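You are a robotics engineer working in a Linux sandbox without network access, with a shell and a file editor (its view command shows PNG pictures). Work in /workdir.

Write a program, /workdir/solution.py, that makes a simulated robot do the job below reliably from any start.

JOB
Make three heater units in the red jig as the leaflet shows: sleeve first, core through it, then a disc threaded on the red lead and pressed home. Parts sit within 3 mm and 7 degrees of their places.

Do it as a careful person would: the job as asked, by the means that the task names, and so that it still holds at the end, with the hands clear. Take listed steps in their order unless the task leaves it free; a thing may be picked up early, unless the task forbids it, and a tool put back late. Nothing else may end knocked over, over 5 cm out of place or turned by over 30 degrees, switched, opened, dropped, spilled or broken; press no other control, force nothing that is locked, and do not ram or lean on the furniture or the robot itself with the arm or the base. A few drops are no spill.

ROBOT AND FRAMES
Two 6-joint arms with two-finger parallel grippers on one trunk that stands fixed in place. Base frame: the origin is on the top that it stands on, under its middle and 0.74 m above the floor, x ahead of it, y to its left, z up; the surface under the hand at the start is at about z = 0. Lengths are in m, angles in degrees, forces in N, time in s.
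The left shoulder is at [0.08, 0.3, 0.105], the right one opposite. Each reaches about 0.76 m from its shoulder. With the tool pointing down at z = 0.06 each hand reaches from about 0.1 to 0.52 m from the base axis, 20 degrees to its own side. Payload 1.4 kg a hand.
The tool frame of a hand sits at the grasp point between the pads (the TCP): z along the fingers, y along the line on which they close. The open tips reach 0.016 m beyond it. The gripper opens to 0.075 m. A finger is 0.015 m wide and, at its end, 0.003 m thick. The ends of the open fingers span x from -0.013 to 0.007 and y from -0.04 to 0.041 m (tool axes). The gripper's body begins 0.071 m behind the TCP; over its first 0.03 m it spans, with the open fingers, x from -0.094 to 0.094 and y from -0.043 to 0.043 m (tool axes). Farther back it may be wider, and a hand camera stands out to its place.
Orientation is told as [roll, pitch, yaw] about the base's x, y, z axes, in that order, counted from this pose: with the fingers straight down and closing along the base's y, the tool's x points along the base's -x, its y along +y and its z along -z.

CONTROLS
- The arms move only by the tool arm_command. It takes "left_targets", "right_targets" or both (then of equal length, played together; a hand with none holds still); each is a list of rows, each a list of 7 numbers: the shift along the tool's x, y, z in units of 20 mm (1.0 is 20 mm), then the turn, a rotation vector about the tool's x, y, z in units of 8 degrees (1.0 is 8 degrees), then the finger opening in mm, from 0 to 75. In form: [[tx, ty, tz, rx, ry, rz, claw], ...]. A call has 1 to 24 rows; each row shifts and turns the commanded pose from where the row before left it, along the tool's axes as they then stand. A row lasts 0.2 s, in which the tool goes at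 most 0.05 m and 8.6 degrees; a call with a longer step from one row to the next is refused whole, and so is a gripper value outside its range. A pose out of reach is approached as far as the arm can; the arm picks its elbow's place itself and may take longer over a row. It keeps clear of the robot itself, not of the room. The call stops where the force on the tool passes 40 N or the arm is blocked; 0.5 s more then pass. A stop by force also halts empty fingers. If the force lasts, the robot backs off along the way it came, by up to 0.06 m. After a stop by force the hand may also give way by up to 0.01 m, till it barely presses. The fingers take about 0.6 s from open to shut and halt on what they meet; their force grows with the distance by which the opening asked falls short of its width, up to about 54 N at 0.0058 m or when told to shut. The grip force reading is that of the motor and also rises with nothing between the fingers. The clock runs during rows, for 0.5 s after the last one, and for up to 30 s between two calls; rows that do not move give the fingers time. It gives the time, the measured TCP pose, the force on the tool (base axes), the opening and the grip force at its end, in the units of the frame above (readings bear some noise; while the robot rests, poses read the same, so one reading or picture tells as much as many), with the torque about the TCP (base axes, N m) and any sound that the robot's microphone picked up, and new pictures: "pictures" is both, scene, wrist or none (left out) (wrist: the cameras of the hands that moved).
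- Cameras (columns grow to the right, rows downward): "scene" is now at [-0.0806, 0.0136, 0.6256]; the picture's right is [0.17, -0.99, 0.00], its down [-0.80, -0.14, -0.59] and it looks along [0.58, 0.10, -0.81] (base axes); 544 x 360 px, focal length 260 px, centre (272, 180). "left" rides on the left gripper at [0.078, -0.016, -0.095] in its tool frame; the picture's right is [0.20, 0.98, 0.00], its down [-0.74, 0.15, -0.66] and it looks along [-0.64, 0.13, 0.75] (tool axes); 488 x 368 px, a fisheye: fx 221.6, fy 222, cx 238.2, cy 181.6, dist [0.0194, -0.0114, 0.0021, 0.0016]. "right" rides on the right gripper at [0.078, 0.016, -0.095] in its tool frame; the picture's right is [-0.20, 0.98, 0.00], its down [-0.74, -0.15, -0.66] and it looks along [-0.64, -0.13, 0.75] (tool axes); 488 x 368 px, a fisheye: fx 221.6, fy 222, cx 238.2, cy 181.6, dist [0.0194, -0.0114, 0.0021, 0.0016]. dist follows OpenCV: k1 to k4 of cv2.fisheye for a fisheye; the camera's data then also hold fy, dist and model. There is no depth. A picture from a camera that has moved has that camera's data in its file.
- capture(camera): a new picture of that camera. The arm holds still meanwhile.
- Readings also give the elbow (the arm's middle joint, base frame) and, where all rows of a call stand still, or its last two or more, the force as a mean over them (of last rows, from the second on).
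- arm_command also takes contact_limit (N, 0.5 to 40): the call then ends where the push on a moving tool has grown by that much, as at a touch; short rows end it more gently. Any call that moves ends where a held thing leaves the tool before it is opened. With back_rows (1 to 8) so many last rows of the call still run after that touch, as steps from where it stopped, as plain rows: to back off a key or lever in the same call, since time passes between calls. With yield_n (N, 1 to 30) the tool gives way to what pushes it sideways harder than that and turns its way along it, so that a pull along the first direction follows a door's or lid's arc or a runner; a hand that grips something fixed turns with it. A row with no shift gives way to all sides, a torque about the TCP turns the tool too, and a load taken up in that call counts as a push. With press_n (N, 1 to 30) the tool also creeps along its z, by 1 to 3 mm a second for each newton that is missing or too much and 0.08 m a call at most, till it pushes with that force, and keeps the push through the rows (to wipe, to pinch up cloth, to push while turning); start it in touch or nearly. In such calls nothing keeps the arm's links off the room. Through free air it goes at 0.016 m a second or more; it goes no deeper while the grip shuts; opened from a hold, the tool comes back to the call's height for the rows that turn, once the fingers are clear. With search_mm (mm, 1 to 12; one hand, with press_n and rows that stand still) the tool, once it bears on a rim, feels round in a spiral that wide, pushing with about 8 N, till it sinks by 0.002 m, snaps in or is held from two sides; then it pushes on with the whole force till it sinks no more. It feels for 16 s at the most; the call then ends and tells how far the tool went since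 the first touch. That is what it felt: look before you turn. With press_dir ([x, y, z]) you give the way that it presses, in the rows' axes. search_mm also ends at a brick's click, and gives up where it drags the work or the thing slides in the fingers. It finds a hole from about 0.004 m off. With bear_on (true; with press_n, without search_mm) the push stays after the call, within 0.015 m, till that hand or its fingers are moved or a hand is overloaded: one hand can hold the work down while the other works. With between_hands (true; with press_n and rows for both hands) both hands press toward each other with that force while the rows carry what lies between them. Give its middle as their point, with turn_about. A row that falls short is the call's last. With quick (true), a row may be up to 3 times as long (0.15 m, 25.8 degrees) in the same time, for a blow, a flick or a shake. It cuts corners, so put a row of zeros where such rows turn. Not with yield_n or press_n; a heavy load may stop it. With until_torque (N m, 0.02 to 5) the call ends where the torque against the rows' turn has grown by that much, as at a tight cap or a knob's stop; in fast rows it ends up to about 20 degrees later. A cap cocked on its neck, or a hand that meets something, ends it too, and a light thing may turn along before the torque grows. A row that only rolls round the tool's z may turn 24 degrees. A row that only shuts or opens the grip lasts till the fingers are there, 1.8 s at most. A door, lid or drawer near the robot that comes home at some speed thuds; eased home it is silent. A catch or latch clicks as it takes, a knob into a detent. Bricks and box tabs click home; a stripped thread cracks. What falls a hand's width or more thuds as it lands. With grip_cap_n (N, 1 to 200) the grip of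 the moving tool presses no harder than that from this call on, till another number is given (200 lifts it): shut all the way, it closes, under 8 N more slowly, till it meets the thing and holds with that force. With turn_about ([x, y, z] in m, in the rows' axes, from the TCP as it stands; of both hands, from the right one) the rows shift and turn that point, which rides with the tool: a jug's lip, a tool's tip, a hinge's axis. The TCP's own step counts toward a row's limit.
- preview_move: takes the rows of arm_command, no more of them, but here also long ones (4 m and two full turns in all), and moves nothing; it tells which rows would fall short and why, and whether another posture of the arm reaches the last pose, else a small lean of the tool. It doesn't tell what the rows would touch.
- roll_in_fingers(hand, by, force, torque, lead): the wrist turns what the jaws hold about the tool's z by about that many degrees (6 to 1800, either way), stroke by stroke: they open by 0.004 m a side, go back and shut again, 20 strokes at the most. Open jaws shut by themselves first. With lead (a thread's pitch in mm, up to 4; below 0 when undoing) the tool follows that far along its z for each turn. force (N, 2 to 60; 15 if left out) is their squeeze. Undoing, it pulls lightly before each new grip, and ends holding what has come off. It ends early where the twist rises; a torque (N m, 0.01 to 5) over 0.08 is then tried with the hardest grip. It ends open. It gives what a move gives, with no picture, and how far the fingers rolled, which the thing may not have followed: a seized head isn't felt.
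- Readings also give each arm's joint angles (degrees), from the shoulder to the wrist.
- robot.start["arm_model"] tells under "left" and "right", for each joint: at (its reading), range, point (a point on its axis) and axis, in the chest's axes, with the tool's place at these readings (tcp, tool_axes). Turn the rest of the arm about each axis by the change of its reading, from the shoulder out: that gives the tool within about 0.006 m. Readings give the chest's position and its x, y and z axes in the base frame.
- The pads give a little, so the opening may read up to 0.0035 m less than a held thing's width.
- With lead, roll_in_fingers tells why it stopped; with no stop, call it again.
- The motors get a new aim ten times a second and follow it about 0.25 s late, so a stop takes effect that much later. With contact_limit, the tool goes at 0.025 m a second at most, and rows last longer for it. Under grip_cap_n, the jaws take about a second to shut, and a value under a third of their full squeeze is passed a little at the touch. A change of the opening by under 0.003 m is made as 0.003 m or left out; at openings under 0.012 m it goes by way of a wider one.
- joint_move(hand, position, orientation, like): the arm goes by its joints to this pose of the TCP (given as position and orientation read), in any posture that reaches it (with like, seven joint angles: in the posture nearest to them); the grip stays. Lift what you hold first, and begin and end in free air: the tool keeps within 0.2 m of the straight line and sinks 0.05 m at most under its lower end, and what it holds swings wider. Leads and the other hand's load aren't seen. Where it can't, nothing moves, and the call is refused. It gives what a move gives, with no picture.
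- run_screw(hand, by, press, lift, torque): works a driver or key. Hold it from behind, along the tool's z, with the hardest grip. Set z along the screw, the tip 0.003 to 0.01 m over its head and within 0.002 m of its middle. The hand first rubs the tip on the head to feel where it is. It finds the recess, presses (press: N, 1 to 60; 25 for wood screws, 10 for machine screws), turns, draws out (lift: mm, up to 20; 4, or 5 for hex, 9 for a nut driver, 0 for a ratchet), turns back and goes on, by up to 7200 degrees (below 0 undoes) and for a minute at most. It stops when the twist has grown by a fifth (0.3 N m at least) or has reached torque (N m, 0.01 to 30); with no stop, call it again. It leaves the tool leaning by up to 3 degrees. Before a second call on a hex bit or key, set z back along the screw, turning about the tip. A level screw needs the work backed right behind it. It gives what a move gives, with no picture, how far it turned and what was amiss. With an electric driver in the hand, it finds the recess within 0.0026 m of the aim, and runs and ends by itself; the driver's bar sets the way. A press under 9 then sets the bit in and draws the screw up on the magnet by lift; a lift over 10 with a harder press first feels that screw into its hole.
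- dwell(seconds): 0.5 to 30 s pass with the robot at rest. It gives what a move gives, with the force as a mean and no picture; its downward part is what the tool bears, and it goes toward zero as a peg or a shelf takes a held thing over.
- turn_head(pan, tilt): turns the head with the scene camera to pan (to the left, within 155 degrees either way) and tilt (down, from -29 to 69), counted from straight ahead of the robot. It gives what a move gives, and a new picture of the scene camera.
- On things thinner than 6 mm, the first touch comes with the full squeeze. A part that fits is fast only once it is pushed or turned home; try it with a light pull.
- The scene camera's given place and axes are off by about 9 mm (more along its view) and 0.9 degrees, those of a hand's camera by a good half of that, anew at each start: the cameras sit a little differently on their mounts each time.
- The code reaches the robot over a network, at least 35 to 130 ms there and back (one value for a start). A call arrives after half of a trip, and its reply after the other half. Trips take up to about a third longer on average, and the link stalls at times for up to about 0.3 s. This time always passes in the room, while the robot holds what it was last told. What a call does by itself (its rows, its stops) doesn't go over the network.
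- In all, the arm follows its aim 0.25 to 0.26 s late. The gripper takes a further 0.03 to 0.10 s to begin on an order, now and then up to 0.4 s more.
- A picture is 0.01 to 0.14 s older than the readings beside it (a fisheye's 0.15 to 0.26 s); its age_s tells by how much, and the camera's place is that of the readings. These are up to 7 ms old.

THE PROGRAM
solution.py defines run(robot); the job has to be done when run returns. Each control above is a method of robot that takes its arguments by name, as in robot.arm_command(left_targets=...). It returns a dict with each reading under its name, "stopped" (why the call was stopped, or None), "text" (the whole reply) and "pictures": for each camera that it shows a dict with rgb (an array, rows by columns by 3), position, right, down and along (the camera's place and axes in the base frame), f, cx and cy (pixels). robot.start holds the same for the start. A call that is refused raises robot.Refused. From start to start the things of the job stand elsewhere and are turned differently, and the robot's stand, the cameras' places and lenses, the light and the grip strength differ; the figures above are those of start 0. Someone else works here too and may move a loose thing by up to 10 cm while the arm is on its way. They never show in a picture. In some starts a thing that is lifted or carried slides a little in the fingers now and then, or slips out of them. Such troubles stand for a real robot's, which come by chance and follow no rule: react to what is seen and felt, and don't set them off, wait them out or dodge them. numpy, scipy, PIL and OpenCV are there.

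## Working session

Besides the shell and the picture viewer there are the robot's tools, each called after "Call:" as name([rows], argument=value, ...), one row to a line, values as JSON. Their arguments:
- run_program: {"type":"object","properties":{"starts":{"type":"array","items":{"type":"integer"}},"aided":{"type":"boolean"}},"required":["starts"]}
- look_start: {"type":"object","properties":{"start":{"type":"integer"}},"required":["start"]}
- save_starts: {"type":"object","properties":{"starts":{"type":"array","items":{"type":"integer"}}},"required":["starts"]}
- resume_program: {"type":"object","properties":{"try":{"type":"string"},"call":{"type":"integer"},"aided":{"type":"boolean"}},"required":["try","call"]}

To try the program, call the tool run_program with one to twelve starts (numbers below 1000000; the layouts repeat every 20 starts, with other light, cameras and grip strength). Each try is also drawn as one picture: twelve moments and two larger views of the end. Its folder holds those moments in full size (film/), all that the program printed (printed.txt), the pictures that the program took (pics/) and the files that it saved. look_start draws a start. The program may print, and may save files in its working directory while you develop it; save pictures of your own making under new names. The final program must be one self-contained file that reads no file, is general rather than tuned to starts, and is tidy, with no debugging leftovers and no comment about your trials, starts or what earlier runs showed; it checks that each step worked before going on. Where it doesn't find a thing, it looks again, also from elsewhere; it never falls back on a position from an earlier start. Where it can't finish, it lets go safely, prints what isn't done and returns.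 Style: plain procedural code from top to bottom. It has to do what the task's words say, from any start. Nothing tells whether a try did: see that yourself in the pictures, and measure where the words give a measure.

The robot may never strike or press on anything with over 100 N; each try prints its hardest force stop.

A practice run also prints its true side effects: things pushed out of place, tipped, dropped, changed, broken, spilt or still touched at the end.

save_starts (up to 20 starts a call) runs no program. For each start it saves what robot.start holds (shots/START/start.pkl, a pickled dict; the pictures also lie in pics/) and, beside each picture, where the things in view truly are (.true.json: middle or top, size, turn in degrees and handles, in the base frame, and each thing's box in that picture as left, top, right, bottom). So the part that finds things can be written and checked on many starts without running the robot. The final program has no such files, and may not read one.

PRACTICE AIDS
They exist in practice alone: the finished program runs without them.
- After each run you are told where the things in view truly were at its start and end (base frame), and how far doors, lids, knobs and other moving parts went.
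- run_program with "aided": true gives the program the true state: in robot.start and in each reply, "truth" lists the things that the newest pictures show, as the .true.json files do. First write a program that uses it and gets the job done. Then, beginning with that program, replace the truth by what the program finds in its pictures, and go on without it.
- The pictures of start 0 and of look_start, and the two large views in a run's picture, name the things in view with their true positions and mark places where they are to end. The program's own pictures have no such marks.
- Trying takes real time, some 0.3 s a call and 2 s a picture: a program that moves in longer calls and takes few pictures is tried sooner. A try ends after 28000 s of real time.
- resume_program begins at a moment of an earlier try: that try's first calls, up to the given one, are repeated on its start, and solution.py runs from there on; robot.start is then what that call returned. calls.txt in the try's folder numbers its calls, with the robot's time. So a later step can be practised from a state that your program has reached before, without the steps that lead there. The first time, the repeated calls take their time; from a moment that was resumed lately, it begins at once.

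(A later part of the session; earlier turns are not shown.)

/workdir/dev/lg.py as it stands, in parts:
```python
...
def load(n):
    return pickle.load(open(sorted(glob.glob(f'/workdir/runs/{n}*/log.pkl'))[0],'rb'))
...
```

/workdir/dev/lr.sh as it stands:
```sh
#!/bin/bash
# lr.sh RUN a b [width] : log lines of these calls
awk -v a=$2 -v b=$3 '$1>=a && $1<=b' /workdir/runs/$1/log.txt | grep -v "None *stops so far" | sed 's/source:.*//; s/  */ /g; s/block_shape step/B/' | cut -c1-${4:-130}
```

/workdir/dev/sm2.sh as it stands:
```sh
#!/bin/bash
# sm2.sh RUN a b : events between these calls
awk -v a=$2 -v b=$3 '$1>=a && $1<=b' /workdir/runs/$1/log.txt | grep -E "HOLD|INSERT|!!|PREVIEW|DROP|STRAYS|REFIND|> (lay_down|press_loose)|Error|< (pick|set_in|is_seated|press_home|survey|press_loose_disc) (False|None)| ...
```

Call:
run_program(starts=[0,2,4,6,11,18], aided=true)

```text
start 0: the program ran to its end; ended at 2105 s after 1419 calls; force stops 0; side effects: none; picture: runs/022_start0/film.png
truly, at the start (base frame, m): large sleeve middle [0.334, -0.19, 0.019], turned -123.0 degrees; large core middle [0.476, -0.094, 0.047], turned -120.0 degrees; large sleeve middle [0.306, -0.234, 0.019], turned -123.0 degrees; large core middle [0.454, -0.141, 0.047], turned -111.0 degrees; large sleeve middle [0.278, -0.278, 0.019], turned -123.0 degrees; large core middle [0.435, -0.189, 0.047], turned -102.0 degrees; large disc middle [0.296, 0.24, 0.008], turned -66.0 degrees; large disc middle [0.356, 0.204, 0.008], turned -66.0 degrees; large disc middle [0.385, 0.27, 0.008], turned -66.0 degrees; shallow disc tray middle [0.348, 0.234, 0.008], turned -64.0 degrees; sleeve holder middle [0.306, -0.234, 0.008], turned -123.0 degrees; core holder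 middle [0.455, -0.142, 0.013], turned -113.0 degrees; small carton middle [0.697, 0.4, 0.05], turned -86.0 degrees; leaflet middle [0.64, -0.07, 0.133], turned -95.0 degrees; small carton middle [0.707, -0.42, 0.04], turned -93.0 degrees
truly, at the end (base frame, m): large sleeve middle [0.327, -0.02, 0.031], turned -90.0 degrees; large core middle [0.328, 0.034, 0.047], turned -89.0 degrees; large sleeve middle [0.327, 0.035, 0.031], turned -89.0 degrees; large core middle [0.327, -0.075, 0.047], turned -179.0 degrees; large sleeve middle [0.327, -0.075, 0.031], turned 31.0 degrees; large core middle [0.328, -0.019, 0.046], turned -89.0 degrees; large disc middle [0.315, -0.023, 0.044], turned 128.0 degrees; large disc middle [0.328, -0.018, 0.061], turned -45.0 degrees; large disc middle [0.328, 0.034, 0.061], turned -65.0 degrees; sleeve holder middle [0.306, -0.234, 0.008], turned -123.0 degrees; shallow disc tray middle [0.349, 0.234, 0.008], turned -64.0 degrees; core holder middle [0.454, -0.144, 0.013], turned -113.0 degrees; small carton middle [0.697, 0.4, 0.05], turned -86.0 degrees; small carton middle [0.707, -0.42, 0.04], turned -93.0 degrees
Unit 1 is done.
Unit 2 is done.
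Unit 3 lacks: disc.
calls 1182 time 2105.3 cpu 386

start 2: the program ran to its end; ended at 1008 s after 912 calls; force stops 1, the hardest at 40 N; side effects: none; picture: runs/022_start2/film.png
truly, at the start (base frame, m): large sleeve middle [0.368, -0.18, 0.019], turned -121.0 degrees; large core middle [0.48, -0.168, 0.047], turned -99.0 degrees; large sleeve middle [0.341, -0.225, 0.019], turned -121.0 degrees; large sleeve middle [0.315, -0.269, 0.019], turned -121.0 degrees; large core middle [0.477, -0.272, 0.047], turned -81.0 degrees; large disc middle [0.243, 0.231, 0.008], turned -86.0 degrees; large disc middle [0.287, 0.176, 0.008], turned -86.0 degrees; large disc middle [0.336, 0.228, 0.008], turned -86.0 degrees; sleeve holder middle [0.341, -0.225, 0.008], turned -121.0 degrees; core holder middle [0.478, -0.22, 0.013], turned -92.0 degrees; shallow disc tray middle [0.29, 0.207, 0.008], turned -84.0 degrees; small carton middle [0.697, 0.4, 0.05], turned -86.0 degrees; small carton middle [0.707, -0.42, 0.04], turned -93.0 degrees; leaflet middle [0.669, -0.062, 0.133], turned -87.0 degrees
truly, at the end (base frame, m): large sleeve middle [0.327, 0.035, 0.031], turned -90.0 degrees; large core middle [0.328, 0.034, 0.047], turned -90.0 degrees; large sleeve middle [0.327, -0.02, 0.031], turned -90.0 degrees; large core middle [0.328, -0.074, 0.047], turned 0.0 degrees; large sleeve middle [0.327, -0.075, 0.031], turned -90.0 degrees; large core middle [0.328, -0.019, 0.046], turned -90.0 degrees; large disc middle [0.328, -0.074, 0.061], turned -170.0 degrees; large disc middle [0.328, -0.018, 0.061], turned -54.0 degrees; large disc middle [0.328, 0.034, 0.061], turned -88.0 degrees; sleeve holder middle [0.341, -0.225,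 0.008], turned -121.0 degrees; shallow disc tray middle [0.29, 0.206, 0.008], turned -84.0 degrees; core holder middle [0.478, -0.22, 0.013], turned -92.0 degrees; small carton middle [0.697, 0.4, 0.05], turned -86.0 degrees; small carton middle [0.707, -0.42, 0.04], turned -93.0 degrees
Unit 1 is done.
Unit 2 is done.
Unit 3 is done.
calls 828 time 1008.0 cpu 89

start 4: the program ran to its end; ended at 1425 s after 1258 calls; force stops 0; side effects: none; picture: runs/022_start4/film.png
truly, at the start (base frame, m): large core middle [0.494, -0.065, 0.047], turned -105.0 degrees; large core middle [0.484, -0.116, 0.047], turned -96.0 degrees; large core middle [0.478, -0.167, 0.047], turned -87.0 degrees; large disc middle [0.225, 0.36, 0.008], turned -56.0 degrees; large disc middle [0.29, 0.334, 0.008], turned -56.0 degrees; large disc middle [0.307, 0.403, 0.008], turned -56.0 degrees; shallow disc tray middle [0.278, 0.362, 0.008], turned -54.0 degrees; core holder middle [0.485, -0.117, 0.013], turned -98.0 degrees; leaflet middle [0.656, 0.143, 0.133], turned -86.0 degrees; small carton middle [0.707, -0.32, 0.04], turned -93.0 degrees; sleeve holder middle [0.179, -0.059, 0.008], turned -54.0 degrees; small carton middle [0.697, 0.5, 0.05], turned -86.0 degrees
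truly, at the end (base frame, m): large sleeve middle [0.327, 0.135, 0.031], turned -85.0 degrees; large core middle [0.326, 0.026, 0.046], turned 89.0 degrees; large sleeve middle [0.327, 0.025, 0.031], turned -90.0 degrees; large core middle [0.326, 0.134, 0.047], turned -88.0 degrees; large sleeve middle [0.327, 0.08, 0.031], turned -91.0 degrees; large core middle [0.328, 0.08, 0.047], turned -91.0 degrees; large disc middle [0.326, 0.134, 0.061], turned -107.0 degrees; large disc middle [0.328, 0.08, 0.061], turned -66.0 degrees; large disc middle [0.325, 0.027, 0.061], turned -76.0 degrees; shallow disc tray middle [0.278, 0.362, 0.008], turned -54.0 degrees; core holder middle [0.481, -0.116, 0.013], turned -95.0 degrees; sleeve holder middle [0.181, -0.062, 0.008], turned -53.0 degrees; small carton middle [0.697, 0.5, 0.05], turned -86.0 degrees; yellow tray middle [0.277, -0.835, 0.013], turned -90.0 degrees; small carton middle [0.707, -0.32, 0.04], turned -93.0 degrees
Unit 1 is done.
Unit 2 is done.
Unit 3 is done.
calls 1139 time 1424.5 cpu 123

start 6: the program ran to its end; ended at 531 s after 468 calls; force stops 0; side effects: none; picture: runs/022_start6/film.png
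truly, at the start (base frame, m): large sleeve middle [0.251, -0.16, 0.019], turned -86.0 degrees; large core middle [0.521, -0.154, 0.047], turned -117.0 degrees; large sleeve middle [0.254, -0.212, 0.019], turned -86.0 degrees; large sleeve middle [0.257, -0.264, 0.019], turned -86.0 degrees; large core middle [0.486, -0.251, 0.047], turned -99.0 degrees; large disc middle [0.288, 0.208, 0.008], turned -66.0 degrees; large disc middle [0.348, 0.172, 0.008], turned -66.0 degrees; large disc middle [0.377, 0.237, 0.008], turned -66.0 degrees; shallow disc tray middle [0.341, 0.201, 0.008], turned -64.0 degrees; core holder middle [0.502, -0.203, 0.013], turned -110.0 degrees; sleeve holder middle [0.254, -0.212, 0.008], turned -86.0 degrees; small carton middle [0.697, 0.4, 0.05], turned -86.0 degrees; small carton middle [0.707, -0.42, 0.04], turned -93.0 degrees; leaflet middle [0.673, -0.035, 0.133], turned -92.0 degrees
truly, at the end (base frame, m): large sleeve middle [0.327, -0.075, 0.031], turned -90.0 degrees; large core middle [0.521, -0.154, 0.047], turned -117.0 degrees; large sleeve middle [0.327, -0.02, 0.031], turned -77.0 degrees; large core middle [0.254, -0.16, 0.021], turned -33.0 degrees; large sleeve middle [0.327, 0.035, 0.031], turned -66.0 degrees; large core middle [0.486, -0.251, 0.047], turned -99.0 degrees; sleeve holder middle [0.254, -0.212, 0.008], turned -86.0 degrees; core holder middle [0.502, -0.203, 0.013], turned -110.0 degrees; shallow disc tray middle [0.341, 0.201, 0.008], turned -64.0 degrees; small carton middle [0.707, -0.42, 0.04], turned -93.0 degrees; leaflet middle [0.673, -0.035, 0.133], turned -92.0 degrees
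Unit 1 lacks: core, disc.
Unit 2 lacks: core, disc.
Unit 3 lacks: core, disc.
calls 387 time 530.9 cpu 66

start 11: the program ran to its end; ended at 2701 s after 2317 calls; force stops 1, the hardest at 40 N; side effects: none; picture: runs/022_start11/film.png
truly, at the start (base frame, m): large core middle [0.425, 0.028, 0.047], turned -97.0 degrees; large core middle [0.423, -0.024, 0.047], turned -88.0 degrees; large core middle [0.425, -0.076, 0.047], turned -79.0 degrees; large disc middle [0.263, 0.427, 0.008], turned -118.0 degrees; large disc middle [0.272, 0.357, 0.008], turned -118.0 degrees; large disc middle [0.341, 0.375, 0.008], turned -118.0 degrees; shallow disc tray middle [0.29, 0.381, 0.008], turned -116.0 degrees; leaflet middle [0.578, 0.212, 0.133], turned -90.0 degrees; small carton middle [0.607, -0.22, 0.04], turned -93.0 degrees; core holder middle [0.424, -0.025, 0.013], turned -90.0 degrees; small carton middle [0.597, 0.6, 0.05], turned -86.0 degrees; sleeve holder middle [0.152, 0.041, 0.008], turned -57.0 degrees
truly, at the end (base frame, m): large sleeve middle [0.227, 0.235, 0.031], turned 75.0 degrees; large core middle [0.226, 0.18, 0.047], turned -96.0 degrees; large sleeve middle [0.227, 0.125, 0.031], turned 60.0 degrees; large core middle [0.228, 0.235, 0.046], turned 101.0 degrees; large sleeve middle [0.227, 0.18, 0.031], turned 40.0 degrees; large core middle [0.227, 0.127, 0.046], turned -76.0 degrees; large disc middle [0.229, 0.235, 0.061], turned -108.0 degrees; large disc middle [0.226, 0.127, 0.061], turned -136.0 degrees; large disc middle [0.225, 0.18, 0.061], turned -136.0 degrees; shallow disc tray middle [0.29, 0.381, 0.008], turned -116.0 degrees; yellow tray middle [0.177, -0.735, 0.013], turned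 -90.0 degrees; small carton middle [0.607, -0.22, 0.04], turned -93.0 degrees; small carton middle [0.597, 0.6, 0.05], turned -86.0 degrees
Unit 1 is done.
Unit 2 is done.
Unit 3 is done.
calls 2073 time 2700.9 cpu 329

start 18: the program ran to its end; ended at 1379 s after 1154 calls; force stops 0; side effects: none; picture: runs/022_start18/film.png
truly, at the start (base frame, m): large core middle [0.52, -0.024, 0.047], turned -123.0 degrees; large core middle [0.496, -0.069, 0.047], turned -114.0 degrees; large core middle [0.475, -0.117, 0.047], turned -105.0 degrees; large disc middle [0.209, 0.463, 0.008], turned -75.0 degrees; large disc middle [0.263, 0.417, 0.008], turned -75.0 degrees; large disc middle [0.301, 0.477, 0.008], turned -75.0 degrees; shallow disc tray middle [0.26, 0.448, 0.008], turned -73.0 degrees; core holder middle [0.496, -0.07, 0.013], turned -116.0 degrees; small carton middle [0.707, -0.22, 0.04], turned -93.0 degrees; sleeve holder middle [0.213, -0.01, 0.008], turned -118.0 degrees
truly, at the end (base frame, m): large sleeve middle [0.327, 0.18, 0.031], turned -45.0 degrees; large core middle [0.326, 0.236, 0.046], turned -92.0 degrees; large sleeve middle [0.327, 0.235, 0.031], turned -71.0 degrees; large core middle [0.326, 0.181, 0.046], turned -90.0 degrees; large sleeve middle [0.327, 0.125, 0.031], turned -88.0 degrees; large core middle [0.326, 0.125, 0.046], turned -88.0 degrees; large disc middle [0.325, 0.125, 0.061], turned -127.0 degrees; large disc middle [0.325, 0.236, 0.061], turned -106.0 degrees; large disc middle [0.325, 0.182, 0.061], turned -131.0 degrees; shallow disc tray middle [0.26, 0.448, 0.008], turned -73.0 degrees; yellow tray middle [0.277, -0.735, 0.013], turned -90.0 degrees; leaflet middle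 [0.635, 0.268, 0.133], turned -81.0 degrees
Unit 1 is done.
Unit 2 is done.
Unit 3 is done.
calls 1006 time 1379.4 cpu 142
```

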